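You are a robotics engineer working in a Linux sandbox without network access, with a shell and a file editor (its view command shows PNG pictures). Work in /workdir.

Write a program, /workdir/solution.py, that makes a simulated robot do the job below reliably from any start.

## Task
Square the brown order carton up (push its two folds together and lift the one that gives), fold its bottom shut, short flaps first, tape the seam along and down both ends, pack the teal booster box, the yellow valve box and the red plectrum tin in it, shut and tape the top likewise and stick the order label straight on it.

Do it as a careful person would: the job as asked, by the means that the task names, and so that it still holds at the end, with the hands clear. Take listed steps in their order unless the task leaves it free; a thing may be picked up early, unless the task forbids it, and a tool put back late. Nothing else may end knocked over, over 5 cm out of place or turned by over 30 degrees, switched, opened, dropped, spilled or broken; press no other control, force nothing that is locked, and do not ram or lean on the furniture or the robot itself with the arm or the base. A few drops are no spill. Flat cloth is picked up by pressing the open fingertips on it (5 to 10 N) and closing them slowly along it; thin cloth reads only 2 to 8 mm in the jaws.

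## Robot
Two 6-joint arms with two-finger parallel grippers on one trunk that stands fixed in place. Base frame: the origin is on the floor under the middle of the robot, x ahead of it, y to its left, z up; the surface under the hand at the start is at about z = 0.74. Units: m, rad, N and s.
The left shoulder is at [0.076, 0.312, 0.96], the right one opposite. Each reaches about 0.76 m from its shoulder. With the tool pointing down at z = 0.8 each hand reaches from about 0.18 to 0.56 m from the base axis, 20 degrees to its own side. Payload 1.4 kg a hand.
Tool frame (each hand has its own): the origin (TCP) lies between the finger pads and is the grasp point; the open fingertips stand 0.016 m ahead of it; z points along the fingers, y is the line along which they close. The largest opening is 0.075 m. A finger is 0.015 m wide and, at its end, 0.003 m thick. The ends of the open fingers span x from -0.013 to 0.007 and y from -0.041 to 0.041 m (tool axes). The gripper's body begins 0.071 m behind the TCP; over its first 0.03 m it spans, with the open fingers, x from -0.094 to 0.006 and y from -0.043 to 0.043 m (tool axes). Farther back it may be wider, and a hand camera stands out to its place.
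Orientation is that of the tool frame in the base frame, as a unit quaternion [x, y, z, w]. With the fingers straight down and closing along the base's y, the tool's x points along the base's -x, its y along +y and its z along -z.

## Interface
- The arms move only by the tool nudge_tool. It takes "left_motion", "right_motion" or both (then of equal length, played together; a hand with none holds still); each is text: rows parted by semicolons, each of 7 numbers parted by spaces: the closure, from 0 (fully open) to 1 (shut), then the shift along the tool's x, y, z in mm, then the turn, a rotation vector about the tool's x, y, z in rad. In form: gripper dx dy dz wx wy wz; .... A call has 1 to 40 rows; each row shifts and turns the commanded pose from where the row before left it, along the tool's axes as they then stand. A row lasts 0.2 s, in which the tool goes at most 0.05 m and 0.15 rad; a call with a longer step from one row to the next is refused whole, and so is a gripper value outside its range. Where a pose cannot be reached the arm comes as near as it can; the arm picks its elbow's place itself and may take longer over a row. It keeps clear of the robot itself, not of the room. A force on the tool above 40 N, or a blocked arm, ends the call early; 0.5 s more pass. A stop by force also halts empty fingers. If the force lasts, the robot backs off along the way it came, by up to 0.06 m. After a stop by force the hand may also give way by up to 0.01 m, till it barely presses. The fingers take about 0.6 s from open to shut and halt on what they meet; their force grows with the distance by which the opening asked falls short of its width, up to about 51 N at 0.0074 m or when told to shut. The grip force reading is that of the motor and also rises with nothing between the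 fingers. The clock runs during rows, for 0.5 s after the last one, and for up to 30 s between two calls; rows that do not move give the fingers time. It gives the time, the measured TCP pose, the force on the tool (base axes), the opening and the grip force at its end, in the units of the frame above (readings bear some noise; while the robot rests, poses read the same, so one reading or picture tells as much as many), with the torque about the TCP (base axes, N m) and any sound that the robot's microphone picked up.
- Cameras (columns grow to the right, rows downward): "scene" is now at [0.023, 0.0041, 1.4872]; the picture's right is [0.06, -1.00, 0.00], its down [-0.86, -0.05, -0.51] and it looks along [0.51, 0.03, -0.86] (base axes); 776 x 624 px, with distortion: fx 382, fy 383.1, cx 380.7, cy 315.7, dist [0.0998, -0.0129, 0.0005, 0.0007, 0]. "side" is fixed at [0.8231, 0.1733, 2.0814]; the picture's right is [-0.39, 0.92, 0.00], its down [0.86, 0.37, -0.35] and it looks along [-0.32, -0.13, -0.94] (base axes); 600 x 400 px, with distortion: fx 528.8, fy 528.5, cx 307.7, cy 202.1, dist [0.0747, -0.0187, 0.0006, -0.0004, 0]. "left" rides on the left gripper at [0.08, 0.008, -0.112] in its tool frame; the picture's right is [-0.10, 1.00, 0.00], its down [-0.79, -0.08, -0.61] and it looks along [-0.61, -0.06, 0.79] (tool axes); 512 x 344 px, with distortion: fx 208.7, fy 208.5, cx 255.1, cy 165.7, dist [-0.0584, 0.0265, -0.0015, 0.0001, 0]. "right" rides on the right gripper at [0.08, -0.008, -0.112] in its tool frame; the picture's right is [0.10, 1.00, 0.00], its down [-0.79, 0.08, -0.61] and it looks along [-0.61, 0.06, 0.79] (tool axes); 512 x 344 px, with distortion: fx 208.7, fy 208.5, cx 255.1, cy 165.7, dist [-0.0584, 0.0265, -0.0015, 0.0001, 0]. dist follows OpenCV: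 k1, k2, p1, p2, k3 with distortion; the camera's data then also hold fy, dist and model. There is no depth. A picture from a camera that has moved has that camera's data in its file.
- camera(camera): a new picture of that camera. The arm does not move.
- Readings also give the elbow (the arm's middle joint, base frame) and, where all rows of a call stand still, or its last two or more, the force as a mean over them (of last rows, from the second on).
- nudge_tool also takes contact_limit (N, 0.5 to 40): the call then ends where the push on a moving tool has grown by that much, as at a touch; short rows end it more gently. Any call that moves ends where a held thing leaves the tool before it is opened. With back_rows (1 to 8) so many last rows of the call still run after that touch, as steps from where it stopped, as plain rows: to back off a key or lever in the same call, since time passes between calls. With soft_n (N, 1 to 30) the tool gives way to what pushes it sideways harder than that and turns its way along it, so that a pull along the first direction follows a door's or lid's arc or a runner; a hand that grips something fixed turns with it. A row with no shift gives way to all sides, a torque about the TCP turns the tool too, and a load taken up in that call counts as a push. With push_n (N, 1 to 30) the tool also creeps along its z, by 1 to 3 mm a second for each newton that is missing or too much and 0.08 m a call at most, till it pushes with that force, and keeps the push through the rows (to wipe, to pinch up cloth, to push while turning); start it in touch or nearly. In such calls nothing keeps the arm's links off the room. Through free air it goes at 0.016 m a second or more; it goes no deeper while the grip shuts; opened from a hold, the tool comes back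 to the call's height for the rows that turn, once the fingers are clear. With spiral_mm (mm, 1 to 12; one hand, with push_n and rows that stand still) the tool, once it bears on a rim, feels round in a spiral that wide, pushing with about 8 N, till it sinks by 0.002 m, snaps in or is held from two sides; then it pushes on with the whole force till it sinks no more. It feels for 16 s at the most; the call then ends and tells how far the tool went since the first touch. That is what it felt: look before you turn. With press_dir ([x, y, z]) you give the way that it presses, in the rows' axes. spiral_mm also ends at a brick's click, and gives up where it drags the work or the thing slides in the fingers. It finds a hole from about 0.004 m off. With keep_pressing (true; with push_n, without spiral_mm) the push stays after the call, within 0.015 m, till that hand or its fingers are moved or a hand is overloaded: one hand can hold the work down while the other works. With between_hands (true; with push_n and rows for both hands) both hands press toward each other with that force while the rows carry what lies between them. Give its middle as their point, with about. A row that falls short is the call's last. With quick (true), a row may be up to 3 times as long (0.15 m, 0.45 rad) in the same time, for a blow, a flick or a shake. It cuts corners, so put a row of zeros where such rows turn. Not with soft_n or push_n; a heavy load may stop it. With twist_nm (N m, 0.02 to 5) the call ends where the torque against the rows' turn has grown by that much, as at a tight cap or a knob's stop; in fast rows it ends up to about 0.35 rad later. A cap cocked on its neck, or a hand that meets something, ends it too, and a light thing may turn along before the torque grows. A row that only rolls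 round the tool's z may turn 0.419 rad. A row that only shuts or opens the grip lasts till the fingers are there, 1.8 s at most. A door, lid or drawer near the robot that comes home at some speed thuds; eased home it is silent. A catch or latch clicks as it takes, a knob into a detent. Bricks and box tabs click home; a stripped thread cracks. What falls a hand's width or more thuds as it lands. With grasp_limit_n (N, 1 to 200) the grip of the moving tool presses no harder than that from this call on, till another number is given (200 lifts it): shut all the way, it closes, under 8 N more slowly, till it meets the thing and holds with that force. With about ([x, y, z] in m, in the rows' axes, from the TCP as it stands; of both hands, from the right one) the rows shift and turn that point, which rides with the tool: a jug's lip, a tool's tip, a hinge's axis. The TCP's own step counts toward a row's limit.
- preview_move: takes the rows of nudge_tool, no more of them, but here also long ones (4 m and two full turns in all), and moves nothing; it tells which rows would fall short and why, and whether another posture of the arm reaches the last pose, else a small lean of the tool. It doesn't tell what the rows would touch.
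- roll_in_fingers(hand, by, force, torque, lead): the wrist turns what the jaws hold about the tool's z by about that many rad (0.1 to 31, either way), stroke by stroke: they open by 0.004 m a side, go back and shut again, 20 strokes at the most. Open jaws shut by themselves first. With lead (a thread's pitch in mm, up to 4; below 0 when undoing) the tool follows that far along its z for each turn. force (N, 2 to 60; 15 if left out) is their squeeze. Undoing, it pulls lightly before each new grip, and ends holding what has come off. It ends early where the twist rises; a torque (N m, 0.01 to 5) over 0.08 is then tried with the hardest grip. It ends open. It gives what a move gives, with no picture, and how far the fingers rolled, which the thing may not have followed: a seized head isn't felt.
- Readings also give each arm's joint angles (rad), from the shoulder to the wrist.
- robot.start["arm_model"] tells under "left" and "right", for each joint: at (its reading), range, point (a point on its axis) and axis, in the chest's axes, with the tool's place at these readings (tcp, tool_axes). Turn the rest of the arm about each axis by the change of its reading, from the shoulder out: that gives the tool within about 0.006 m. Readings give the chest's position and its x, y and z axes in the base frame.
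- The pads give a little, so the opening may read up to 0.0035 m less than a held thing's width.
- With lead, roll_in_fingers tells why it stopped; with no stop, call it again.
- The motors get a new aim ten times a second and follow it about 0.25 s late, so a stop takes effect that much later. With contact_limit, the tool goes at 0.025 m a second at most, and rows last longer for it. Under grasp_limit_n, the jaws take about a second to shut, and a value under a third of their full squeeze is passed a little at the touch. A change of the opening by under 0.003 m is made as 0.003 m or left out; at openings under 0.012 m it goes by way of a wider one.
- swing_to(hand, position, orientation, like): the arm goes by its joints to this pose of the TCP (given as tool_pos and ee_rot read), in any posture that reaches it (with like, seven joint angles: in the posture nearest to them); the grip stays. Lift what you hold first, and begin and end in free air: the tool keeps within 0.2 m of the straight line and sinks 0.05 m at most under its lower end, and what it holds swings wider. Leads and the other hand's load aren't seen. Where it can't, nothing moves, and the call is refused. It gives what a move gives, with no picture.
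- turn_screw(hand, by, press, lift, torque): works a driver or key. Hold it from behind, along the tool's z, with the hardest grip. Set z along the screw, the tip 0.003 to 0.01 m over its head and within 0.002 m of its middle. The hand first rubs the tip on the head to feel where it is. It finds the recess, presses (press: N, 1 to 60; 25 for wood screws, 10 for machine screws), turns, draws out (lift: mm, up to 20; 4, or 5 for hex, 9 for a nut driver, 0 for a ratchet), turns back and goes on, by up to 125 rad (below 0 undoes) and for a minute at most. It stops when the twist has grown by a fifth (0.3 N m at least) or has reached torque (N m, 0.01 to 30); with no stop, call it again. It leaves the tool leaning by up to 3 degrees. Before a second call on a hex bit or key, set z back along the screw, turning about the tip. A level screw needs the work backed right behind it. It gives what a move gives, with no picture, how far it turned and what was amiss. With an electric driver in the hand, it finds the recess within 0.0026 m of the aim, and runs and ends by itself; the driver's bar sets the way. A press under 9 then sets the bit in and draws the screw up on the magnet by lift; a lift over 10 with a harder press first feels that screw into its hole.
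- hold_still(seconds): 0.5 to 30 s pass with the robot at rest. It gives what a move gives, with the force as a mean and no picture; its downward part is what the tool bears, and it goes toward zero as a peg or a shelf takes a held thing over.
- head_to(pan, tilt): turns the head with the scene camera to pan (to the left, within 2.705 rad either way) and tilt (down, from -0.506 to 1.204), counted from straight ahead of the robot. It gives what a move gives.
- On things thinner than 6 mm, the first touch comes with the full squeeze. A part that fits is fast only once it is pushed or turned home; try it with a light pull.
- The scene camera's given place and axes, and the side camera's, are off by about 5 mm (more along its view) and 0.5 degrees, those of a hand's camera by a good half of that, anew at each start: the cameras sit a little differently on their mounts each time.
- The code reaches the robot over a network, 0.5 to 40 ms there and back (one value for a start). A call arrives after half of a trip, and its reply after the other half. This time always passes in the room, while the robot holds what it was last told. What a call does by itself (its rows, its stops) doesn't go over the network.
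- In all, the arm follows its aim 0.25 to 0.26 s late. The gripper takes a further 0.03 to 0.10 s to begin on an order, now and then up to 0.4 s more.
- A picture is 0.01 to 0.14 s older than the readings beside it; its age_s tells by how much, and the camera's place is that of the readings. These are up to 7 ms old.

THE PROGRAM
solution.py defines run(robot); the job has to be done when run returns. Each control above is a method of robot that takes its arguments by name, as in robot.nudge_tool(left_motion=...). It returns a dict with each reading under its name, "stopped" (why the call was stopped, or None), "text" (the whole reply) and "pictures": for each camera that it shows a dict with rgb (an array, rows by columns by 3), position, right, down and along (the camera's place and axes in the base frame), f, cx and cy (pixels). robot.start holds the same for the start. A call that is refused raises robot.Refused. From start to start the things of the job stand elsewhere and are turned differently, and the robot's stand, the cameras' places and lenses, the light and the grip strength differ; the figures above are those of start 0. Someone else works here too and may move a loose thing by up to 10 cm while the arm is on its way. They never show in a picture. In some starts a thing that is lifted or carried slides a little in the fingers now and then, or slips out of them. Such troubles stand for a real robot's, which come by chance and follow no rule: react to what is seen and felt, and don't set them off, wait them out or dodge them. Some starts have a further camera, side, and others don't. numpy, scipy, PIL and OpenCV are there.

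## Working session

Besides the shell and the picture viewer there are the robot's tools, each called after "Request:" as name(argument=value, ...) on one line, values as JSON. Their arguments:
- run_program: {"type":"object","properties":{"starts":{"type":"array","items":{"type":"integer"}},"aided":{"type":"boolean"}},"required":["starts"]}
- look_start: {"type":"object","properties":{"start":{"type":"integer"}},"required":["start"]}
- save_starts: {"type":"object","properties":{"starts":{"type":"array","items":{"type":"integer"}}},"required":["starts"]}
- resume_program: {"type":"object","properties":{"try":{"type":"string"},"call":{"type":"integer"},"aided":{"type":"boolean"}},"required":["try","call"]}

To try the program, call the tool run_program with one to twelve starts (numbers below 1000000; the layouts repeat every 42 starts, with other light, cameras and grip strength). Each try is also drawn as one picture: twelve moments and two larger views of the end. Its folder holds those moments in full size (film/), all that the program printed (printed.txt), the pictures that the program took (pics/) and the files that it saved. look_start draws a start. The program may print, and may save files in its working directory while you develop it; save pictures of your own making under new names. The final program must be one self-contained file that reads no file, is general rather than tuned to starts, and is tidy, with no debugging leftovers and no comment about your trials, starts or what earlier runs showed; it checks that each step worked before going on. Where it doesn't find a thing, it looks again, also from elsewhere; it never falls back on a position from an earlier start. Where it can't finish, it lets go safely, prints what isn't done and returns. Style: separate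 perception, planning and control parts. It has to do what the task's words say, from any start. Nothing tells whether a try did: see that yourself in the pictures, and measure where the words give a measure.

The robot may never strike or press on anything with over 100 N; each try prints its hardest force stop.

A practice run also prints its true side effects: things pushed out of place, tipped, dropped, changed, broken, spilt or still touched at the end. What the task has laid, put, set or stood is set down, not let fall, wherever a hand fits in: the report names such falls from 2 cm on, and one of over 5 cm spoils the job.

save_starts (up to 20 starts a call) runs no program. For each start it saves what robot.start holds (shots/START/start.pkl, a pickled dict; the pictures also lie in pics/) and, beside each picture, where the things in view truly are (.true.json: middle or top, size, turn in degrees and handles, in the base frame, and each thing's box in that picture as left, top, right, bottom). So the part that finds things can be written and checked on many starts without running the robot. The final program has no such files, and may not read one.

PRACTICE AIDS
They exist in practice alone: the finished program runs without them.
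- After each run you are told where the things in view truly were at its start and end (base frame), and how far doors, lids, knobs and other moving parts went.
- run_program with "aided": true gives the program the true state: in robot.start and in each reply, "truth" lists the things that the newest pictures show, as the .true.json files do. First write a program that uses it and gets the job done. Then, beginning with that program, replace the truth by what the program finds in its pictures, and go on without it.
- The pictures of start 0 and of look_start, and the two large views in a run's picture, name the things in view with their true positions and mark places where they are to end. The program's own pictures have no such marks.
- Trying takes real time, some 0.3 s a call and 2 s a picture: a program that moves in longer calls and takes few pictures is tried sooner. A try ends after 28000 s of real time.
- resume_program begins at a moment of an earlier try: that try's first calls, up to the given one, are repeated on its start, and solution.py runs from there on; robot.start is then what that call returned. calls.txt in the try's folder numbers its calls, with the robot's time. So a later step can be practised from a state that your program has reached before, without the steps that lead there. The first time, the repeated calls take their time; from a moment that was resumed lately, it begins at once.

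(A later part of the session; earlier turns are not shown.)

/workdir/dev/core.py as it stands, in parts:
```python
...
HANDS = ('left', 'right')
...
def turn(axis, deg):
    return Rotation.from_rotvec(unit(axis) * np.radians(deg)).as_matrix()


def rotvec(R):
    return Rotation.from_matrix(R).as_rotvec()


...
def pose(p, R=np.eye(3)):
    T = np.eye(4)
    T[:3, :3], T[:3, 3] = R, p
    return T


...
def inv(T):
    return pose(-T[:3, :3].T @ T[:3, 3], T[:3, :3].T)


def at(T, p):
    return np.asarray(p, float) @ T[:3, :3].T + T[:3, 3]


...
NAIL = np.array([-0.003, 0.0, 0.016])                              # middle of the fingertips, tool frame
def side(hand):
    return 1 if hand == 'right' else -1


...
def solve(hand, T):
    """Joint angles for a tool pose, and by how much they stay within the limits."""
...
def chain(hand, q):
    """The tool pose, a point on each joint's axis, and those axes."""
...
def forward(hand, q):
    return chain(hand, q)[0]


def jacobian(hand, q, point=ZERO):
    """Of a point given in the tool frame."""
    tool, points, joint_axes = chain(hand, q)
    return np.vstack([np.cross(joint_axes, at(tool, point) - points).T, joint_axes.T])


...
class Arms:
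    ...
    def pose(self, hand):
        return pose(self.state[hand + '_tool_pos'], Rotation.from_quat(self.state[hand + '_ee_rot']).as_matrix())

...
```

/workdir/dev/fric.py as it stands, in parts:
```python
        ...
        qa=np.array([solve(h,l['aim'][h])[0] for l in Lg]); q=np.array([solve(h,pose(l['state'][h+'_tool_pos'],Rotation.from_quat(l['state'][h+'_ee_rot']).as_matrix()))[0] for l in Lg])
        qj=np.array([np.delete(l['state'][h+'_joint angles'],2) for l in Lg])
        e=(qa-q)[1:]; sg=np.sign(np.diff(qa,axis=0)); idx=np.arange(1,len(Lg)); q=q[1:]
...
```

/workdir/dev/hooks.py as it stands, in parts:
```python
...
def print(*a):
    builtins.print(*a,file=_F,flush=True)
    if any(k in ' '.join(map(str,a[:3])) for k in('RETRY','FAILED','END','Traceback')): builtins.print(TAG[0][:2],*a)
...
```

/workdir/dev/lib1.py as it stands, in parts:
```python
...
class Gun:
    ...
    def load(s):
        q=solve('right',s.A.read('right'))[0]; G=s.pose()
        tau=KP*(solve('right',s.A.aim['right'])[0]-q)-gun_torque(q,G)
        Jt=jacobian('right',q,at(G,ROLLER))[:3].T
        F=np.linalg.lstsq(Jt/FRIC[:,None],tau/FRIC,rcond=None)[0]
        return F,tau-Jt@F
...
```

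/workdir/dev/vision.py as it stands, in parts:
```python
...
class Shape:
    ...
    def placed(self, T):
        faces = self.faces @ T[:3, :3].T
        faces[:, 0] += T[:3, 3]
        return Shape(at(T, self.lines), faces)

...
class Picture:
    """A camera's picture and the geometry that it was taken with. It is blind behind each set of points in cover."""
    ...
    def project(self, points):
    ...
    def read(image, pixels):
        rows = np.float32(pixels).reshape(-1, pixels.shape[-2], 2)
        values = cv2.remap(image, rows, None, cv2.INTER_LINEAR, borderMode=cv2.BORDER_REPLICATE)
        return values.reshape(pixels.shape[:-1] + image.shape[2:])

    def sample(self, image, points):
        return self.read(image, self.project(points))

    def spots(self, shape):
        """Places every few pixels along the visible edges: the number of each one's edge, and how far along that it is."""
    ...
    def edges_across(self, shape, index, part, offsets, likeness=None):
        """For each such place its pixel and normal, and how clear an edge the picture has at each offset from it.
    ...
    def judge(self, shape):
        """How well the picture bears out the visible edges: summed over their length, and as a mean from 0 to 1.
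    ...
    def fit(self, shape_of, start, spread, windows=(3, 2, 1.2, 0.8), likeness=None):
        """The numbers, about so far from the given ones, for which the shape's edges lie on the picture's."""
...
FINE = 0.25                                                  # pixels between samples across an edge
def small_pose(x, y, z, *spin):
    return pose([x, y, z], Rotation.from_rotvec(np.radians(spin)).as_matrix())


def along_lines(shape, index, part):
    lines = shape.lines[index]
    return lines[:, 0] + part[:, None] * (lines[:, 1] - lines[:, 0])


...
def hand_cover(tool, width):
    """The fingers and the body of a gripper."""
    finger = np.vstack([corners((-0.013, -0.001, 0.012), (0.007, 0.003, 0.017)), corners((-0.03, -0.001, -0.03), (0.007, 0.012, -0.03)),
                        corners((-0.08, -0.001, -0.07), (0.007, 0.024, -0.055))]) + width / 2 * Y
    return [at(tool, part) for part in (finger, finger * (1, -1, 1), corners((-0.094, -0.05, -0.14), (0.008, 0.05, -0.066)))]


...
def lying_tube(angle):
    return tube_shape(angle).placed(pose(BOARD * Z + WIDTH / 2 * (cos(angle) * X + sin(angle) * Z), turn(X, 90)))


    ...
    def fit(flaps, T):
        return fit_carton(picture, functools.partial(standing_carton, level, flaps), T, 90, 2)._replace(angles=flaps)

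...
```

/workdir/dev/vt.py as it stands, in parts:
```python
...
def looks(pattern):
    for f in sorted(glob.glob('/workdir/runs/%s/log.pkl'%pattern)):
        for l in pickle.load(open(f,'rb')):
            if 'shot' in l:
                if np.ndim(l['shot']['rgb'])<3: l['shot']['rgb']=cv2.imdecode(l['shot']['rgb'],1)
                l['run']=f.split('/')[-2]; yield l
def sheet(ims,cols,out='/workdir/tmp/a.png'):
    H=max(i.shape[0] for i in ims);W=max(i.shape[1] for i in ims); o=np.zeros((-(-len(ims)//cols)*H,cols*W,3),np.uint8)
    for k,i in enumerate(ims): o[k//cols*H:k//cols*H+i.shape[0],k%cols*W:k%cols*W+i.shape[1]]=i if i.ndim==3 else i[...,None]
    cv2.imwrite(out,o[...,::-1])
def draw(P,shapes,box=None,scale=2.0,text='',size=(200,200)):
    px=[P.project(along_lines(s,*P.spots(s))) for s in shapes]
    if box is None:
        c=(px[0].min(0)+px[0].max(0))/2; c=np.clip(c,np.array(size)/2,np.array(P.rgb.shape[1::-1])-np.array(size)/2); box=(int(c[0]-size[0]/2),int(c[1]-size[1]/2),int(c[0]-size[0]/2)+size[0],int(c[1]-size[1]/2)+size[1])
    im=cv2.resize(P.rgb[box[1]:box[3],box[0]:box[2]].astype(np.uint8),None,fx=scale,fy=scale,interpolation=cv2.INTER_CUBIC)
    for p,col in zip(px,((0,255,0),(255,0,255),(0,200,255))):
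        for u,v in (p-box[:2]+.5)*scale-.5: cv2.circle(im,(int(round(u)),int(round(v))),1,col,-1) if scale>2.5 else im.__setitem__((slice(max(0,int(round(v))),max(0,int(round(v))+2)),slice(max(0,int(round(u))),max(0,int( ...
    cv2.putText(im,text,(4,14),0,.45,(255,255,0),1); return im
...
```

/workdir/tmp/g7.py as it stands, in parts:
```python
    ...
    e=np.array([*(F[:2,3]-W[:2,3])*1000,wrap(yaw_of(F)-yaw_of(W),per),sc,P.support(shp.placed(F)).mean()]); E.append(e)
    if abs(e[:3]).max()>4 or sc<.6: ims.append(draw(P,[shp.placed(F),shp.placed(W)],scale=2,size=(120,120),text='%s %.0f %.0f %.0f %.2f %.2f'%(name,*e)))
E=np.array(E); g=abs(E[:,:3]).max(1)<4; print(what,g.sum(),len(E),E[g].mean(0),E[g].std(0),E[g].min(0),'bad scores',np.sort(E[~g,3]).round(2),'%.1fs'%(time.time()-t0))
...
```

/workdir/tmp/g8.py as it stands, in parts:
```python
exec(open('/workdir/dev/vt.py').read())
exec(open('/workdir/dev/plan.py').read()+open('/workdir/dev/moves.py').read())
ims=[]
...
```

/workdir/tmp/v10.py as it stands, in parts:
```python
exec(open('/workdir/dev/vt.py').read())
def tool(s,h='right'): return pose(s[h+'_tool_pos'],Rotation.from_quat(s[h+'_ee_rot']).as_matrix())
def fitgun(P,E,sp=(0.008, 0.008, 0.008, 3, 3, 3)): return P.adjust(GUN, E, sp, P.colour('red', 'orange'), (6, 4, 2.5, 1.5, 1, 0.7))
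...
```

```bash
cd /workdir; cat > tmp/cal1.py <<'E'
exec(open('/workdir/dev/vt.py').read())
def tool(s,h): return pose(s[h+'_tool_pos'],Rotation.from_quat(s[h+'_ee_rot']).as_matrix())
def locate(P,shape,T):
    W=T@pose((-.044,0,-.166)); S=shape.placed(inv(W)); pts=along_lines(shape,*P.spots(shape))[::2]; loc=at(inv(W),pts)
    best=[]
    for a,b,c in itertools.product(np.arange(-6,6.1,1.5),np.arange(-6,6.1,1.5),np.arange(-6,6.1,2)):
        E=small_pose(0,0,0,a,b,c); p=at(W@E,loc)
        best.append((P.sample(P.near_edge*P.free,p).mean() if 0 else P.sample(NE,p).mean(),a,b,c))
    best.sort(reverse=True); out=[]; used=[]
    for sc,*r in best:
        if any(np.abs(np.subtract(r,u)).max()<2.1 for u in used): continue
        used.append(r)
        try:
            e=P.fit(lambda *e:S.placed(W@small_pose(*e)),(0,0,0,*r),(.007,.007,.007,2,2,2),(6,4,2.5,1.5,1,.7))
            F=W@small_pose(*e); out.append((*P.judge(S.placed(F)),F))
        except Failed: pass
        if len(used)==4: break
    ev,sup,F=max(out,key=lambda o:o[0])
    return W@inv(F)@T,ev,sup,S.placed(F)
D=[];ims=[]
for l in looks('081*'):
    if l['what']!='cal': continue
    h=l['cam']; T=tool(l['state'],h); P=Picture(l['shot'],cover=hand_cover(T,.075)); NE=P.near_edge*P.free
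    shape=lying_tube(2).placed(l['args'][3])
    Tt,ev,sup,S=locate(P,shape,T); E=inv(T)@Tt
    print(l['run'][4:],h[0],l['args'][0],'%.0f %.2f'%(ev,sup),((at(Tt,NAIL)-at(T,NAIL))*1000).round(),np.degrees(rotvec(E[:3,:3])).round(1))
    D.append(dict(run=l['run'],h=h,k=l['args'][0],slack=l['args'][1],aim=l['args'][2],T=T,Tt=Tt,ev=ev,sup=sup,q=np.array(l['state'][h+'_joint angles'])))
    if l['run'].endswith('31') and h=='right' and len(ims)<12: ims.append(draw(P,[S],(0,0,512,344),.8))
pickle.dump(D,open('/workdir/tmp/cal.pkl','wb')); sheet(ims,3)
E
time python3 tmp/cal1.py > tmp/cal1.txt; grep -E "start31" tmp/cal1.txt; awk '{print $5}' tmp/cal1.txt | sort | tr '\n' ' '
```

```text
start31 l 0 17 0.75 [-1.  5.  4.] [0.6 0.5 1.7]
start31 l 133 50 0.78 [-3.  1.  5.] [0.7 0.5 0.6]
start31 l 115 23 0.76 [1. 4. 5.] [1.4 0.2 2. ]
start31 l 128 28 0.79 [-3.  9.  6.] [1.8 0.2 1.5]
start31 l 88 38 0.84 [0. 4. 3.] [ 1.4 -1.7  1.5]
start31 l 80 50 0.78 [-4.  1.  2.] [1.2 0.5 1.2]
start31 l 132 20 0.77 [-7.  4.  4.] [1.6 0.5 1.5]
start31 l 141 25 0.66 [-5.  5. -6.] [ 1.  -0.5  0.9]
start31 l 37 39 0.73 [-3.  2. -4.] [ 0.1 -1.6  1. ]
start31 l 119 36 0.73 [-0.  3.  0.] [ 1.2 -1.3  1.8]
start31 l 107 46 0.77 [-4.  4.  2.] [ 0.4 -0.9  1.5]
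start31 l 4 32 0.67 [1. 3. 3.] [-0.1  0.3  1.2]
start31 l 107 47 0.77 [-4.  4.  2.] [ 0.4 -1.2  1.5]
start31 l 119 37 0.73 [-1.  3.  1.] [ 1.2 -1.2  1.8]
start31 l 37 39 0.74 [-3.  2. -4.] [-0.1 -1.5  1. ]
start31 r 0 33 0.77 [-11.   7.   8.] [2.1 0.3 3.4]
start31 r 1 37 0.66 [ 1. 10. 10.] [ 3.7  0.7 -0.5]
start31 r 170 39 0.73 [-9. 11.  2.] [ 1.1 -1.9  3.1]
start31 r 80 38 0.76 [ 1.  4. 12.] [ 2.2 -4.1 -0.8]
start31 r 196 42 0.72 [-1.  1.  4.] [ 2.2 -3.6 -1.7]
start31 r 79 33 0.83 [-8. -4. -8.] [-0.2 -1.7 -5.9]
start31 r 87 49 0.82 [-4. -1.  1.] [-3.3 -1.5 -4.8]
start31 r 200 30 0.74 [ 3. 10.  4.] [-2.9  1.4 -0.1]
start31 r 100 23 0.73 [-5. -3.  3.] [-2.5 -0.3 -3.7]
start31 r 174 39 0.77 [-17.  -2.  10.] [-0.8  0.8 -5.1]
start31 r 18 63 0.79 [-7. 12.  3.] [-2.3 -3.8  1.3]
start31 r 228 36 0.72 [-12.   0.  20.] [3.5 0.5 2.2]
start31 r 18 65 0.80 [-8. 13.  3.] [-2.5 -3.9  0.9]
start31 r 174 39 0.78 [-15.  -2.  10.] [-0.8  0.7 -5. ]
start31 r 100 22 0.73 [-5. -3.  3.] [-2.5 -0.3 -3.9]
0.59 0.61 0.61 0.63 0.66 0.66 0.66 0.66 0.67 0.67 0.67 0.67 0.70 0.71 0.71 0.71 0.71 0.72 0.72 0.72 0.72 0.73 0.73 0.73 0.73 0.73 0.73 0.73 0.73 0.73 0.74 0.74 0.74 0.74 0.75 0.75 0.75 0.75 0.75 0.75 0.75 0.75 0.76 0.76 0.76 0.76 0.76 0.76 0.76 0.76 0.76 0.76 0.76 0.77 0.77 0.77 0.77 0.77 0.77 0.77 0.77 0.77 0.77 0.77 0.77 0.77 0.78 0.78 0.78 0.78 0.78 0.78 0.79 0.79 0.79 0.79 0.79 0.79 0.79 0.79 0.79 0.79 0.80 0.80 0.80 0.80 0.80 0.80 0.80 0.80 0.80 0.80 0.81 0.81 0.81 0.81 0.81 0.82 0.82 0.82 0.82 0.82 0.82 0.83 0.83 0.83 0.84 0.84 0.84 0.84 0.85 0.85 0.85 0.85 0.85 0.85 0.86 0.87 0.87 0.89 
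real	0m40.144s
user	0m39.692s
sys	0m0.284s
```

```bash
cd /workdir; cat > tmp/cal2.py <<'E'
exec(open('/workdir/dev/vt.py').read())
from scipy.optimize import least_squares
D=pickle.load(open('/workdir/tmp/cal.pkl','rb'))
CAM=pose((.08,0,-.112))
def grav(h,q):
    T,pts,ax=chain(h,q); ms=[((pts[1]+pts[2])/2,1.0,2),((pts[2]+pts[3])/2,.8,3),((pts[3]+pts[4])/2,.4,4),(at(T,(-.044,0,-.14)),.3,5),(at(T,(-.035,0,-.08)),.6,6)]
    return np.array([sum(np.cross(c-pts[j],-9.81*m*Z)@ax[j] for c,m,n in ms if n>j) for j in range(6)])
for d in D:
    d['qa']=solve(d['h'],d['T'])[0]; d['g']=grav(d['h'],d['qa'])
    d['dq']=np.degrees(solve(d['h'],d['Tt'])[0]-d['qa'])
def res(d,dq,M):
    P=forward(d['h'],d['qa']+np.radians(dq))@CAM@small_pose(*M[:3]/1000,*M[3:])@inv(CAM)
    return np.r_[(at(P,NAIL)-at(d['Tt'],NAIL))*1000/1.5,np.degrees(rotvec(P[:3,:3].T@d['Tt'][:3,:3]))/.35]
models={'none':(0,lambda p,d:np.zeros(6)),'off':(6,lambda p,d:p),'off+grav':(11,lambda p,d:p[:6]+np.r_[0,p[6:]]*d['g']),
 'off+sign':(11,lambda p,d:p[:6]+np.r_[0,p[6:]]*np.tanh(d['g']/.03)),'off+scale':(12,lambda p,d:p[:6]+p[6:]*(d['qa']-(.4,.3,1.9,.3,1.57,0))),
 'off+slack':(12,lambda p,d:p[:6]+p[6:]*d['slack']),
 'off+sign+scale':(17,lambda p,d:p[:6]+np.r_[0,p[6:11]]*np.tanh(d['g']/.03)+p[11:]*(d['qa']-(.4,.3,1.9,.3,1.57,0)))}
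if __name__=='__main__':
  for name,(n,f) in models.items():
    print(name)
    for run in sorted({d['run'] for d in D}):
        for h in HANDS:
            S=[d for d in D if d['run']==run and d['h']==h]
            r=least_squares(lambda p:np.r_[np.concatenate([res(d,f(p[6:],d),p[:6]) for d in S]),p[:6]/(3,3,3,.3,.3,.3),p[6:]/4],np.zeros(6+n),loss='soft_l1')
            R=r.fun[:6*len(S)].reshape(-1,6)
            print('  ',run[9:],h[0],'rms %.1f mm %.2f deg'%(1.5*np.sqrt((R[:,:3]**2).sum(1).mean()),.35*np.sqrt((R[:,3:]**2).sum(1).mean())),*([r.x[:6].round(1),r.x[6:].round(1)] if name in('off','off+grav','off+sign') else []))
E
python3 tmp/cal2.py
```

```text
none
   0 l rms 4.3 mm 1.78 deg
   0 r rms 8.3 mm 3.32 deg
   31 l rms 5.2 mm 1.13 deg
   31 r rms 11.7 mm 4.47 deg
   4 l rms 6.3 mm 2.11 deg
   4 r rms 5.1 mm 2.30 deg
   7 l rms 6.3 mm 1.32 deg
   7 r rms 7.8 mm 2.38 deg
off
   0 l rms 3.5 mm 0.77 deg [ 0.1  1.4 -3.5  0.3 -0.3 -0. ] [ 0.3 -0.   0.2 -0.2  1.6 -0.5]
   0 r rms 5.1 mm 1.09 deg [-1.8  0.9  3.3  0.1 -0.  -0. ] [-0.3  1.3 -2.   4.   0.5 -2.4]
   31 l rms 3.5 mm 0.60 deg [ 1.8 -0.7 -3.2  0.3 -0.3  0. ] [-0.6 -0.2  0.6 -0.1 -1.2 -1.8]
   31 r rms 7.0 mm 0.97 deg [  5.   -2.3 -10.8  -0.3   0.1   0. ] [ 0.6 -1.6  3.9 -6.8 -0.3 -0. ]
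   4 l rms 3.5 mm 0.74 deg [-2.1  0.   4.6 -0.1 -0.7  0. ] [ 0.8 -0.2  0.2 -0.8  2.4 -1.9]
   4 r rms 4.9 mm 0.84 deg [-3.7  1.8  2.7 -0.2  0.2 -0. ] [-0.2  0.6 -1.6  3.  -0.2 -2.5]
   7 l rms 3.8 mm 0.77 deg [-2.4 -2.4  4.3 -0.3 -0.5  0.1] [-0.8  0.6 -0.4  0.9 -0.8 -3.8]
   7 r rms 4.9 mm 0.89 deg [ 0.   1.6 -2.2 -0.8 -0.1 -0. ] [ 0.8 -1.   1.4 -2.8  0.3 -1.7]
off+grav
   0 l rms 3.1 mm 0.77 deg [ 0.1  1.3 -3.6  0.3 -0.1 -0. ] [ 0.3 -0.4 -0.8 -0.4  1.5 -0.5  0.   0.3  0.3  1.3  1.6]
   0 r rms 4.3 mm 0.86 deg [-1.7  1.3  2.9  0.2 -0.  -0. ] [-0.4  3.  -2.1  4.   0.5 -2.7 -0.3 -0.   0.2 -0.1 -1. ]
   31 l rms 3.4 mm 0.60 deg [ 1.8 -0.5 -2.8  0.3 -0.3  0. ] [-0.6 -0.9  0.4 -0.2 -1.2 -1.8  0.1  0.   0.4  0.1 -1.1]
   31 r rms 6.5 mm 0.86 deg [  4.4  -2.7 -11.   -0.4   0.1   0. ] [ 0.8 -2.7  1.2 -6.9 -0.3  0.   0.1  0.8 -0.3  0.1  1.3]
   4 l rms 3.5 mm 0.72 deg [-2.4 -0.   6.1 -0.2 -0.5  0. ] [ 0.7 -0.9  0.8 -0.7  2.3 -2.   0.1 -0.1  0.6  0.8  0.7]
   4 r rms 4.2 mm 0.76 deg [-4.1  2.2  3.1 -0.2  0.  -0.1] [-0.2  1.3 -1.2  3.1 -0.2 -2.6 -0.1 -0.2  0.9 -1.4 -1.5]
   7 l rms 3.5 mm 0.73 deg [-2.5 -2.1  4.8 -0.3 -0.3  0.1] [-0.8  0.4 -1.8  0.9 -0.8 -3.7  0.   0.3  0.3  0.6 -1.1]
   7 r rms 2.8 mm 0.84 deg [-0.   1.4 -1.4 -0.9  0.  -0. ] [ 0.9 -3.3  1.6 -2.8  0.3 -1.5  0.3 -0.   0.8  0.8  3.1]
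off+sign
   0 l rms 3.6 mm 0.73 deg [ 0.1  1.3 -3.5  0.3 -0.3 -0. ] [ 0.3 -0.   0.1 -0.2  1.6 -0.6 -0.   0.1  0.1  0.1  0.3]
   0 r rms 4.9 mm 0.93 deg [-2.   0.9  3.8  0.2  0.  -0. ] [-0.3  0.6 -1.1  4.   0.5 -2.4  0.6 -1.1  0.5  0.1 -0.1]
   31 l rms 3.6 mm 0.53 deg [ 2.  -0.7 -3.3  0.3 -0.1  0. ] [-0.6 -0.1  0.3 -0.3 -1.2 -1.7 -0.1  0.3  0.4  0.2 -0.2]
   31 r rms 7.0 mm 0.97 deg [  4.7  -2.5 -10.7  -0.4   0.    0. ] [ 0.6 -0.8  1.9 -6.5 -0.3 -0.2 -0.8  1.9 -0.3 -0.   0.6]
   4 l rms 3.4 mm 0.74 deg [-2.   0.1  4.5 -0.2 -0.7  0. ] [ 0.8 -0.1  0.1 -0.8  2.5 -1.9 -0.1  0.1  0.1 -0.1  0.1]
   4 r rms 4.7 mm 0.74 deg [-4.2  2.2  3.3 -0.3  0.2 -0.1] [-0.3  0.3 -0.9  3.2 -0.2 -2.7  0.3 -0.9  0.4 -0.2 -0.2]
   7 l rms 3.7 mm 0.76 deg [-2.3 -2.4  4.4 -0.3 -0.3  0.1] [-0.8  0.3 -0.2  0.8 -0.8 -3.8  0.3 -0.2  0.2  0.1 -0.1]
   7 r rms 4.9 mm 0.89 deg [ 0.3  1.5 -2.4 -0.8  0.  -0. ] [ 0.8 -0.4  0.6 -2.6  0.3 -1.7 -0.4  0.6  0.1  0.2  0.4]
off+scale
   0 l rms 3.6 mm 0.64 deg
   0 r rms 4.2 mm 0.87 deg
   31 l rms 3.0 mm 0.59 deg
   31 r rms 5.3 mm 0.87 deg
   4 l rms 2.8 mm 0.68 deg
   4 r rms 3.6 mm 0.77 deg
   7 l rms 3.6 mm 0.77 deg
   7 r rms 3.0 mm 0.86 deg
off+slack
   0 l rms 3.6 mm 0.73 deg
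   0 r rms 4.6 mm 0.88 deg
   31 l rms 3.5 mm 0.53 deg
   31 r rms 5.6 mm 0.88 deg
   4 l rms 3.0 mm 0.69 deg
   4 r rms 4.0 mm 0.85 deg
   7 l rms 3.4 mm 0.75 deg
   7 r rms 4.0 mm 0.84 deg
off+sign+scale
   0 l rms 3.6 mm 0.64 deg
   0 r rms 4.2 mm 0.86 deg
   31 l rms 3.0 mm 0.50 deg
   31 r rms 5.3 mm 0.87 deg
   4 l rms 2.8 mm 0.66 deg
   4 r rms 3.7 mm 0.73 deg
   7 l rms 3.6 mm 0.77 deg
   7 r rms 3.0 mm 0.81 deg
```

```bash
cd /workdir; cat > tmp/cal3.py <<'E'
exec(open('/workdir/tmp/cal2.py').read().split("if __name__")[0])
for run,h in (('081_start31','right'),('081_start0','right'),('081_start4','left')):
    S=[d for d in D if d['run']==run and d['h']==h]
    r=least_squares(lambda p:np.r_[np.concatenate([res(d,p[6:],p[:6]) for d in S]),p[:6]/(3,3,3,.3,.3,.3),p[6:]/4],np.zeros(12),loss='soft_l1')
    for d,R in list(zip(S,r.fun[:6*len(S)].reshape(-1,6)))[:12]:
        print('%3d %3.0f'%(d['k'],d['ev']),d['qa'].round(1),'dq',d['dq'].round(1),'res',(R[:3]*1.5).round(),(R[3:]*.35).round(1))
    print()
E
python3 tmp/cal3.py
```

```text
  0  33 [ 1.   0.3  2.   0.5  2.6 -1.8] dq [ 2.2 -1.5  0.5  0.3  0.5  3.9] res [ 1. -2. -1.] [-0.5  0.  -0. ]
  1  37 [ 0.6  0.7  1.1  1.1  1.6 -1.8] dq [ 1.  -2.8  3.6 -4.6  0.2  0.4] res [ 9. -1.  2.] [-0.4  0.2  0.1]
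170  39 [ 1.   1.   0.9  1.3  2.4 -0.9] dq [ 1.5 -1.   0.6 -1.2 -0.6  2.8] res [4. 1. 2.] [-0.9  0.5  0.1]
 80  38 [ 0.5 -0.2  2.1  0.9  1.6 -0.7] dq [ 0.2 -4.1  1.5 -2.  -0.8 -0.9] res [  3.  -1. -10.] [ 0.1 -0.3 -0.5]
196  42 [ 0.3  0.9  0.9  1.3  1.2 -0.5] dq [ 0.2 -6.6 10.5 -8.5  0.1 -0. ] res [11.  1. -1.] [ 0.8 -0.   0.3]
 79  33 [-0.2  0.6  1.9  1.1  0.5 -0.1] dq [-0.9 -2.2  4.  -3.8  0.1 -4.4] res [-1. -2.  1.] [ 0.1 -0.3 -1.6]
 87  49 [-0.   0.1  2.5  0.2  0.7  0.9] dq [-0.5 -2.7  4.4 -6.6 -1.2 -1.3] res [-8. -2.  2.] [-0.7 -0.5 -1. ]
200  30 [0.7 0.3 1.8 0.8 1.4 1.7] dq [ 0.4 -0.5  1.2 -3.8 -0.9  0.8] res [-8. -2.  6.] [1.7 0.3 1.2]
100  23 [0.1 0.8 1.3 1.1 0.6 1.2] dq [-0.4 -3.7  5.9 -5.7 -0.7 -1.1] res [3. 2. 1.] [-0.1  0.2  0.3]
174  39 [-0.3  0.6  1.8  0.3  0.2  1.8] dq [-0.9 -3.5  4.  -1.  -0.9 -4.9] res [ 2.  1. -3.] [-0.1 -0.  -0.6]
 18  63 [0.7 0.7 1.  1.3 1.8 0.5] dq [ 1.7 -4.9  7.4 -6.7  0.1  2. ] res [7. 0. 1.] [ 0.6 -0.1  0.9]
228  36 [ 0.8  0.2  2.5 -0.5  2.2 -1.8] dq [ 1.6 -4.7  3.1 -2.1  0.9  0.8] res [-3. -5. -3.] [-0.1  0.2 -0. ]

  0  19 [ 1.   0.3  2.   0.5  2.6 -1.8] dq [-0.9 -0.8  2.3 -1.7  0.4 -5.9] res [ 2.  5. -0.] [ 1.1  0.5 -0.2]
190  28 [ 0.9  0.9  1.1  1.2  2.6 -1.5] dq [-0.3 -1.1  1.   0.5  0.3 -4.9] res [-0. -3. -8.] [ 1.5 -0.1 -0. ]
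 58  37 [ 0.4  0.1  1.6  1.1  1.7 -1.8] dq [-0.4  1.2 -0.8  2.8 -0.2 -2.2] res [-1. -0.  2.] [ 0.2 -0.6  0.4]
177  34 [ 0.4 -0.3  2.5  0.4  1.5 -1.8] dq [-1.4  3.4 -2.4  3.2 -0.3 -3.6] res [-5.  4.  3.] [-0.8 -0.5 -0. ]
 74  39 [ 0.6  0.2  2.2  0.4  2.1 -0.9] dq [-0.1  0.9  0.2  1.   1.  -3. ] res [2. 2. 1.] [ 1.1 -0.2 -0. ]
116  53 [ 0.6  0.6  1.5  1.   2.1 -0.6] dq [-0.5  2.9 -4.8  5.6  0.6 -2.7] res [-5. -0. -5.] [-0.3  0.4 -0.2]
 27  53 [-0.1  0.3  2.1  0.9  0.8 -0. ] dq [ 0.   2.2 -3.   4.   0.1 -2. ] res [-2.  1. -2.] [-0.4  0.2  0.2]
 70  66 [-0.1  0.1  2.5  0.2  0.7  0.9] dq [-0.2  1.9 -2.1  3.4  0.6 -1.6] res [ 1.  1. -0.] [-0.1  0.   0.7]
171  50 [ 0.4 -0.2  2.2  0.7  1.4  1.6] dq [-0.8  2.9 -2.5  3.7  0.3 -3. ] res [-1.  0.  3.] [ 0.7  0.1 -0. ]
111  77 [0.7 0.7 1.3 1.3 1.9 0.9] dq [-1.1  2.9 -5.3  5.4  0.3 -3.3] res [-7. -1. -5.] [-0.3  0.4  0.1]
 30  10 [0.1 0.7 1.6 1.1 0.5 1.4] dq [ 0.3  0.1  0.4  0.2  0.8 -1.6] res [ 3. -1.  1.] [-0.9 -0.5 -1.6]
 88  32 [-0.4 -0.1  2.6  0.5  0.3  1.7] dq [ 1.7  1.  -1.3 -1.2  0.6  3.4] res [-3. -3. -1.] [ 0.3 -0.   0.8]

  0  50 [ 1.   0.7  1.1  1.2  1.7 -1.3] dq [ 0.8  0.2  0.2 -1.2  1.7 -1.8] res [-1. -0. -0.] [ 0.2 -0.1 -0.1]
 21  45 [ 1.   0.2  1.6  1.1  1.8 -0.7] dq [ 0.9 -0.2  0.8 -1.7  2.2 -1.8] res [ 1. -2. -1.] [ 0.1  0.3 -0.1]
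 49  56 [0.5 0.4 1.8 0.9 1.1 0.1] dq [ 1.6  0.1  1.  -3.   2.7 -1.6] res [1. 3. 2.] [-0.  -0.2  0.9]
 61  74 [0.6 0.6 1.7 0.3 0.9 0.8] dq [ 1.   0.5 -0.7 -0.5  3.4 -1.7] res [-0. -0. -1.] [-0.5  0.1 -0.1]
 41  24 [0.4 1.  1.1 1.1 0.3 1.7] dq [ 0.6  0.2  1.4 -1.8  2.2 -3.3] res [-0. -4.  3.] [0.2 0.9 0.8]
 65  49 [0.7 0.6 1.1 1.3 1.1 1.2] dq [ 0.9  0.3  0.1 -1.2  3.1 -1.7] res [-0.  1. -0.] [-0.1  0.1 -0.2]
 16  46 [0.7 0.2 1.9 0.4 1.2 1.8] dq [ 0.9  0.3  0.2 -1.   3.1 -2.1] res [ 1. -0. -0.] [-0.   0.   0.1]
 27  18 [0.5 0.6 1.8 0.3 0.3 1.8] dq [ 1.8  0.8 -0.6 -0.9  3.5 -2.9] res [2. 4. 2.] [-0.5 -0.1  1.3]
 35  74 [0.6 1.  0.8 1.3 0.8 0.3] dq [ 1.2  0.5 -0.7 -1.5  3.2 -0.8] res [-1.  1. -1.] [-0.4 -0.  -0.1]
 14  26 [ 0.4  0.2  1.8  0.7  1.4 -1.7] dq [ 1.5  1.1 -0.3 -1.1  1.6 -1.6] res [-1.  5.  3.] [ 0.4 -0.5  0.2]
  7  27 [ 1.   0.1  2.   0.3  2.  -1.8] dq [-0.2 -0.  -0.  -0.6  0.4 -2. ] res [-3. -3. -1.] [ 0.2 -0.8 -0.5]
 42  30 [ 0.5 -0.1  2.6 -0.1  1.5 -1.7] dq [ 1.8  0.   0.6 -1.5  2.6 -1.5] res [ 3.  1. -1.] [-0.1  0.2  0.3]
```

View /workdir/tmp/a.png

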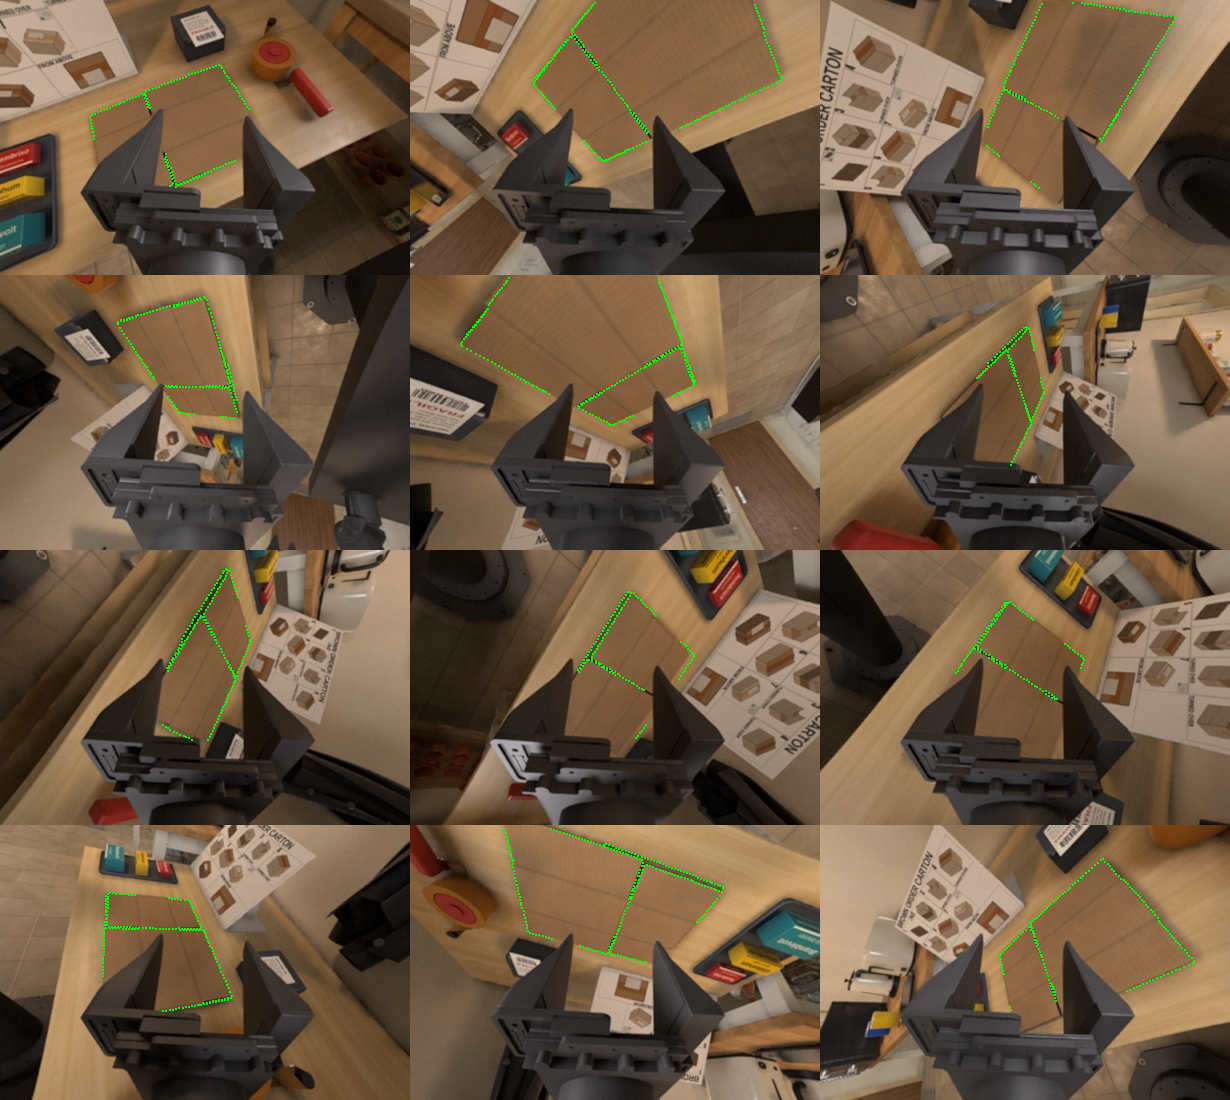

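```bash
cd /workdir; cat > tmp/cal4.py <<'E'
exec(open('/workdir/dev/vt.py').read())
D=pickle.load(open('/workdir/tmp/cal.pkl','rb')); i=0
for l in looks('081*'):
    if l['what']!='cal': continue
    d=D[i]; i+=1; T,Tt=d['T'],d['Tt']
    P=Picture(l['shot'],cover=hand_cover(T,.075)); shape=lying_tube(2).placed(l['args'][3])
    for _ in range(2):
        f=lambda *e:shape.placed(T@inv(Tt@pose(NAIL)@small_pose(*e)@pose(-NAIL)))
        e=P.fit(f,np.zeros(6),(.02,.02,.02,5,5,5),(1.5,1,.7)); Tt=Tt@pose(NAIL)@small_pose(*e)@pose(-NAIL)
    S=f(*np.zeros(6)); index,part=P.spots(S); off=np.arange(-2,2.1,FINE); px,n,cl=P.edges_across(S,index,part,off)
    sl=np.array([((P.project(along_lines(f(*e),index,part))-px)*n).sum(1) for e in np.diag([.001]*3+[1]*3)*.1]).T/.1
    w=(cl*np.exp(-off**2/2)).max(1); d['H']=(sl.T*w)@sl/(1.5**2); d['Tt']=Tt
    d['sd']=np.sqrt(np.diag(np.linalg.inv(d['H']+np.eye(6)*1e-3)))
pickle.dump(D,open('/workdir/tmp/calb.pkl','wb'))
for d in D:
    if d['run'].endswith('31') and d['h']=='right':
        print(d['k'],((at(d['Tt'],NAIL)-at(d['T'],NAIL))*1000).round(),np.degrees(rotvec(d['Tt'][:3,:3]@d['T'][:3,:3].T)).round(1),d['sd'].round(1))
E
python3 tmp/cal4.py
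cat > tmp/cal5.py <<'E'
exec(open('/workdir/tmp/cal2.py').read().split("def res")[0].replace('cal.pkl','calb.pkl'))
for d in D:
    d['L']=np.linalg.cholesky(np.linalg.inv(np.linalg.inv(d['H']+1e-3*np.eye(6))+np.diag([.7]*3+[.15]*3)**2)).T; d['J']=jacobian(d['h'],d['qa'],NAIL)
def apply(d,tw,M):
    T=d['T']; R=Rotation.from_rotvec(tw[3:]).as_matrix()@T[:3,:3]
    return pose(at(T,NAIL)+tw[:3]-R@NAIL,R)@CAM@small_pose(*M[:3]/1000,*M[3:])@inv(CAM)
def err(d,P,W):
    E=inv(pose(at(d['Tt'],NAIL),d['Tt'][:3,:3]))@W@P@pose(NAIL); return np.r_[E[:3,3]*1000,np.degrees(rotvec(E[:3,:3]))]
rad=np.radians
def plane(d): return turn(Z,np.degrees(d['qa'][0])*side(d['h']))
def proj(d,p,f):
    J=d['J']; q=rad(p); Jp=J[:3]; return J@(q-f*np.linalg.pinv(Jp)@Jp@q)
models={'none':(0,lambda p,d:np.zeros(6)),'off':(6,lambda p,d:d['J']@rad(p)),
 'world':(6,lambda p,d:np.r_[p[:3]/1000,rad(p[3:])]),
 'plane':(6,lambda p,d:np.r_[plane(d)@p[:3]/1000,plane(d)@rad(p[3:])]),
 'off rot only':(6,lambda p,d:np.r_[0,0,0,(d['J']@rad(p))[3:]]),
 'off+proj':(7,lambda p,d:proj(d,p[:6],p[6])),
 'off+grav':(11,lambda p,d:d['J']@rad(p[:6]+np.r_[0,p[6:]]*d['g'])),
 'off+slack':(12,lambda p,d:d['J']@rad(p[:6]+p[6:]*d['slack'])),
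 'off+scale':(12,lambda p,d:d['J']@rad(p[:6]+p[6:]*(d['qa']-(.4,.3,1.9,.3,1.57,0))))}
for name,(n,f) in models.items():
    out=[]
    for run in sorted({d['run'] for d in D}):
        S=[d for d in D if d['run']==run]
        def fun(p,raw=False):
            W=pose((.43,0,.74))@small_pose(*p[:3]/1000,*p[3:6])@pose((-.43,0,-.74)); o=[]
            for d in S:
                u=p[6:].reshape(2,-1)[int(d['h']=='right')]; o.append(d['L']@err(d,apply(d,f(u[6:],d),u[:6]),W))
            U=p[6:].reshape(2,-1)
            return np.array(o) if raw else np.r_[np.ravel(o),p[:6]/(1.5,1.5,.5,.1,.1,.4),(U[:,:6]/(3,3,3,.3,.3,.3)).ravel(),U[:,6:].ravel()/5]
        r=least_squares(fun,np.zeros(6+2*(6+n)),max_nfev=8); R=fun(r.x,True)
        out+=['%.1f'%np.sqrt((R[[d['h']==h for d in S]]**2).mean()) for h in HANDS]
        if name in('off','off+proj'): print('    ',r.x[:6].round(1),*r.x[6:].reshape(2,-1).round(1))
    print(name,*out)
E
time python3 tmp/cal5.py
```

```text
0 [-12.   8.   6.] [ 3.3 -2.5  0. ] [4.2 1.7 1.4 0.3 0.8 0.3]
1 [ 0. 10. 10.] [ 2.  -3.5  0.5] [1.3 1.7 0.7 0.4 0.4 0.1]
170 [-7. 17.  4.] [ 2.7 -0.6 -0.6] [2.2 2.  0.7 0.4 0.4 0.2]
80 [-7.  9.  9.] [ 2.3 -4.7  0.4] [1.8 1.7 2.6 0.3 0.4 0.2]
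196 [-2.  1.  3.] [ 1.4 -4.7  0.2] [0.9 1.  0.6 0.3 0.3 0.1]
79 [-10.  -1.  -9.] [-0.9 -6.3  0.6] [2.4 2.4 5.  0.4 0.5 0.4]
87 [-8. -4.  8.] [ 0.2 -5.3  0.4] [1.9 1.3 1.7 0.3 0.4 0.2]
200 [-0. 31.  8.] [-2.7 -2.3 -1.7] [2.7 2.6 2.3 0.7 0.7 0.4]
100 [-9. -4. -4.] [ 2.4 -5.3 -0.2] [5.5 6.  4.3 1.2 1.  0.6]
174 [-19.  -1.  11.] [-1.2 -5.4  0.2] [1.9 2.3 1.  0.3 0.4 0.3]
18 [-7. 13.  2.] [ 3.2 -3.5 -0.2] [0.8 1.4 1.  0.3 0.3 0.1]
228 [-12.  -0.  19.] [ 3.1 -2.9  0.5] [1.2 1.9 0.9 0.4 0.2 0.3]
18 [-8. 13.  3.] [ 3.2 -3.5  0.2] [0.8 1.4 1.  0.3 0.3 0.1]
174 [-17.  -2.  11.] [-1.2 -5.2  0.2] [1.9 2.3 1.1 0.3 0.4 0.3]
100 [-10.  -4.  -5.] [ 2.7 -5.2 -0.2] [6.2 6.7 4.8 1.3 1.1 0.6]
none 4.8 6.3 4.0 6.5 4.2 4.6 3.0 3.7
     [ 8.   8.5 -0.3  0.1 -0.1  1.1] [-0.4  0.7 -6.7  0.4 -0.1 -0.   1.8 -0.   0.5 -0.5  1.9 -0.1] [-0.9  0.4 -3.9  0.1 -0.  -0.1 -1.2 -0.1  0.7  3.1  0.2 -2.3]
     [-9.1 -6.2  0.5 -0.1 -0.2 -1.1] [ 1.2 -1.2 -1.3  0.2 -0.3  0.  -2.   0.2  0.  -0.1 -1.3 -1.9] [ 3.8  0.6 -4.2  0.1 -0.2 -0.   0.9 -0.5  0.8 -4.7 -0.5 -0.3]
     [ 7.2  5.1  0.7 -0.1 -0.1  1. ] [-3.3 -0.1  4.1 -0.2 -0.6  0.   2.  -0.6  1.  -0.9  2.6 -1.8] [-1.8  0.6 -1.6 -0.6  0.   0.  -0.8  0.   0.4  2.2 -0.6 -2.3]
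     [-1.5 -6.2  0.8 -0.  -0.2 -1.2] [-2.6 -3.6  1.6 -0.3 -0.4  0.1 -1.7  0.8  0.1  0.5 -1.  -3.4] [-0.1  3.2 -1.9 -0.  -0.1 -0.1  1.1 -0.1  0.4 -2.7 -0.1 -2.1]
off 1.2 1.5 1.1 1.7 1.1 1.4 1.3 1.3
world 2.0 3.6 1.8 4.1 2.1 2.7 2.4 2.5
plane 1.9 2.8 1.7 3.1 1.9 1.9 1.9 2.1
off rot only 1.9 3.0 1.4 3.2 1.7 2.1 2.0 2.1
     [ 8.   8.4 -0.4  0.1 -0.   1. ] [-0.3  0.9 -6.8  0.4 -0.2  0.   2.3 -0.1  0.7 -0.7  2.   0.1  0.2] [-0.9  0.3 -3.8  0.1 -0.  -0.1 -1.2 -0.1  0.7  3.1  0.2 -2.3  0. ]
     [-8.5 -5.5  0.7 -0.1 -0.2 -1. ] [ 1.3 -1.3 -1.4  0.3 -0.3  0.  -1.7  0.2  0.  -0.1 -1.3 -1.9 -0.1] [ 3.9  0.4 -4.8  0.1 -0.2 -0.   1.1 -0.6  1.2 -5.4 -0.5 -0.2  0.1]
     [ 7.1  4.9  0.7 -0.1 -0.1  1. ] [-3.1  0.1  4.2 -0.2 -0.6 -0.   2.2 -0.7  1.  -0.9  2.7 -1.8  0.1] [-1.8  0.5 -1.5 -0.5  0.   0.  -0.9 -0.   0.5  2.3 -0.6 -2.3  0.1]
     [-1.3 -6.   0.9 -0.1 -0.1 -1.2] [-2.4 -4.   1.6 -0.1 -0.4  0.1 -1.   0.6  0.   0.4 -0.8 -3.2 -0.6] [ 0.2  2.9 -2.  -0.  -0.2 -0.1  1.5 -0.1  0.5 -3.3 -0.1 -2.   0.2]
off+proj 1.2 1.5 1.1 1.7 1.1 1.4 1.2 1.2
off+grav 1.1 1.5 1.1 1.5 0.9 1.2 1.2 1.1
off+slack 1.1 1.4 1.0 1.4 0.8 1.1 1.0 1.2
off+scale 1.1 1.5 1.1 1.5 0.9 1.1 1.2 1.2
real	0m39.586s
user	0m47.227s
sys	0m0.064s
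```

```bash
cd /workdir; python3 - <<'E'
s=open('/workdir/tmp/cal5.py').read()
i=s.index("models={"); j=s.index("for name,(n,f)")
s=s[:i]+'''def tr(p): return np.r_[p*3/1000,0,0,0]
models={'off+t':(9,lambda p,d:d['J']@rad(p[:6])+tr(p[6:9])),
 'off+t+grav':(14,lambda p,d:d['J']@rad(p[:6]+np.r_[0,p[9:]]*d['g'])+tr(p[6:9])),
 'off+t+sign':(14,lambda p,d:d['J']@rad(p[:6]+np.r_[0,p[9:]]*np.tanh(d['g']/.03))+tr(p[6:9])),
 'off+t+slack':(15,lambda p,d:d['J']@rad(p[:6]+p[9:]*d['slack'])+tr(p[6:9])),
 'off+t+scale':(15,lambda p,d:d['J']@rad(p[:6]+p[9:]*(d['qa']-(.4,.3,1.9,.3,1.57,0)))+tr(p[6:9]))}
'''+s[j:].replace("in('off','off+proj')","in('off+t','off+t+slack')")
open('/workdir/tmp/cal6.py','w').write(s)
E
python3 tmp/cal6.py
```

```text
     [ 0.2  0.  -0.   0.1 -0.1 -0. ] [-0.6  0.6 -6.6  0.4 -0.1  0.   0.7  0.   0.4 -0.5  1.9 -0.1  0.5  0.6 -0.2] [ 0.1  0.3 -5.8  0.1 -0.1 -0.  -0.2 -0.4  1.2  3.   0.1 -2.4  5.7  0.9 -0.5]
     [-0.2 -0.   0.  -0.1 -0.2 -0.1] [ 1.5 -1.1 -1.4  0.2 -0.3  0.  -1.   0.3  0.2 -0.2 -1.3 -2.  -1.2 -0.2  0.7] [ 2.5  0.6 -1.3  0.1 -0.1 -0.  -0.1  0.   0.4 -5.  -0.4 -0.4 -6.  -0.6  1.6]
     [ 0.1 -0.   0.  -0.  -0.2  0.1] [-2.7  0.1  3.3 -0.3 -0.6  0.   0.6 -0.3  0.9 -0.9  2.5 -2.2  0.  -1.4  1. ] [-1.9  0.7 -2.1 -0.4 -0.   0.  -0.4  0.1  1.5  1.2 -0.6 -2.8  4.3  1.2  1.9]
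     [-0.   0.   0.   0.  -0.2 -0. ] [-2.2 -3.4  0.5 -0.3 -0.4  0.1 -0.5  0.6  0.5  0.4 -1.  -3.4  2.2 -0.   0.1] [-0.9  3.5 -0.5  0.1 -0.1 -0.1 -0.4  0.7  0.2 -3.2 -0.  -2.5 -3.7  0.8  2.1]
off+t 1.2 1.4 1.1 1.6 1.0 1.2 1.2 1.1
off+t+grav 1.1 1.3 1.1 1.5 0.8 1.1 1.1 1.0
off+t+sign 1.1 1.4 1.0 1.5 1.0 1.1 1.2 1.1
     [ 0.2  0.  -0.   0.1 -0.  -0. ] [-0.6  0.3 -6.5  0.2 -0.1  0.   0.6  0.1  0.4 -0.7  1.9 -0.2 -0.2  0.3  0.1 -0.1 -0.1 -0.1 -0.1 -0.   0.1] [ 0.3  0.3 -5.3  0.1 -0.1 -0.  -0.2 -0.1  0.7  3.2  0.1 -2.5  5.2  0.8 -0.6 -0.2 -0.1  0.  -0.1 -0.  -0.1]
     [-0.2  0.  -0.  -0.1 -0.1 -0.1] [ 1.8 -1.3 -1.5  0.2 -0.3  0.  -1.1  0.5 -0.4  0.  -1.3 -2.1 -1.7 -0.1  0.2 -0.1  0.   0.  -0.1 -0.  -0.1] [ 4.1  0.5 -6.2  0.1 -0.2 -0.  -0.1 -1.   1.2 -4.8 -0.3 -0.4 -4.4  0.6 -0.3 -0.2  0.2 -0.2 -0.1 -0.1  0. ]
     [ 0.1 -0.   0.  -0.1 -0.2  0.1] [-1.6 -0.6  1.5 -0.2 -0.5  0.   0.9 -0.   0.2 -0.6  2.5 -2.   0.2 -1.  -0.1 -0.2 -0.  -0.  -0.1 -0.1 -0.1] [-0.6  0.8 -2.5 -0.5 -0.1 -0.  -0.4  0.3  0.8  1.7 -0.6 -2.7  4.   0.7  1.  -0.2 -0.1 -0.1 -0.1 -0.  -0.1]
     [-0.   0.   0.  -0.  -0.2 -0.1] [-1.5 -3.6 -0.3 -0.4 -0.4  0.1 -0.6  0.8  0.5  0.3 -1.  -3.5  1.9 -0.3  0.1 -0.2 -0.2 -0.2 -0.1 -0.1 -0.1] [-0.7  3.5 -1.1  0.1 -0.1 -0.1 -0.3  0.5  0.5 -3.3  0.  -2.4 -3.2  0.8  2.  -0.1  0.  -0.1 -0.  -0.1 -0.1]
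off+t+slack 1.0 1.3 1.0 1.4 0.8 1.0 1.0 1.1
off+t+scale 1.1 1.4 1.1 1.5 0.8 1.0 1.1 1.1
```

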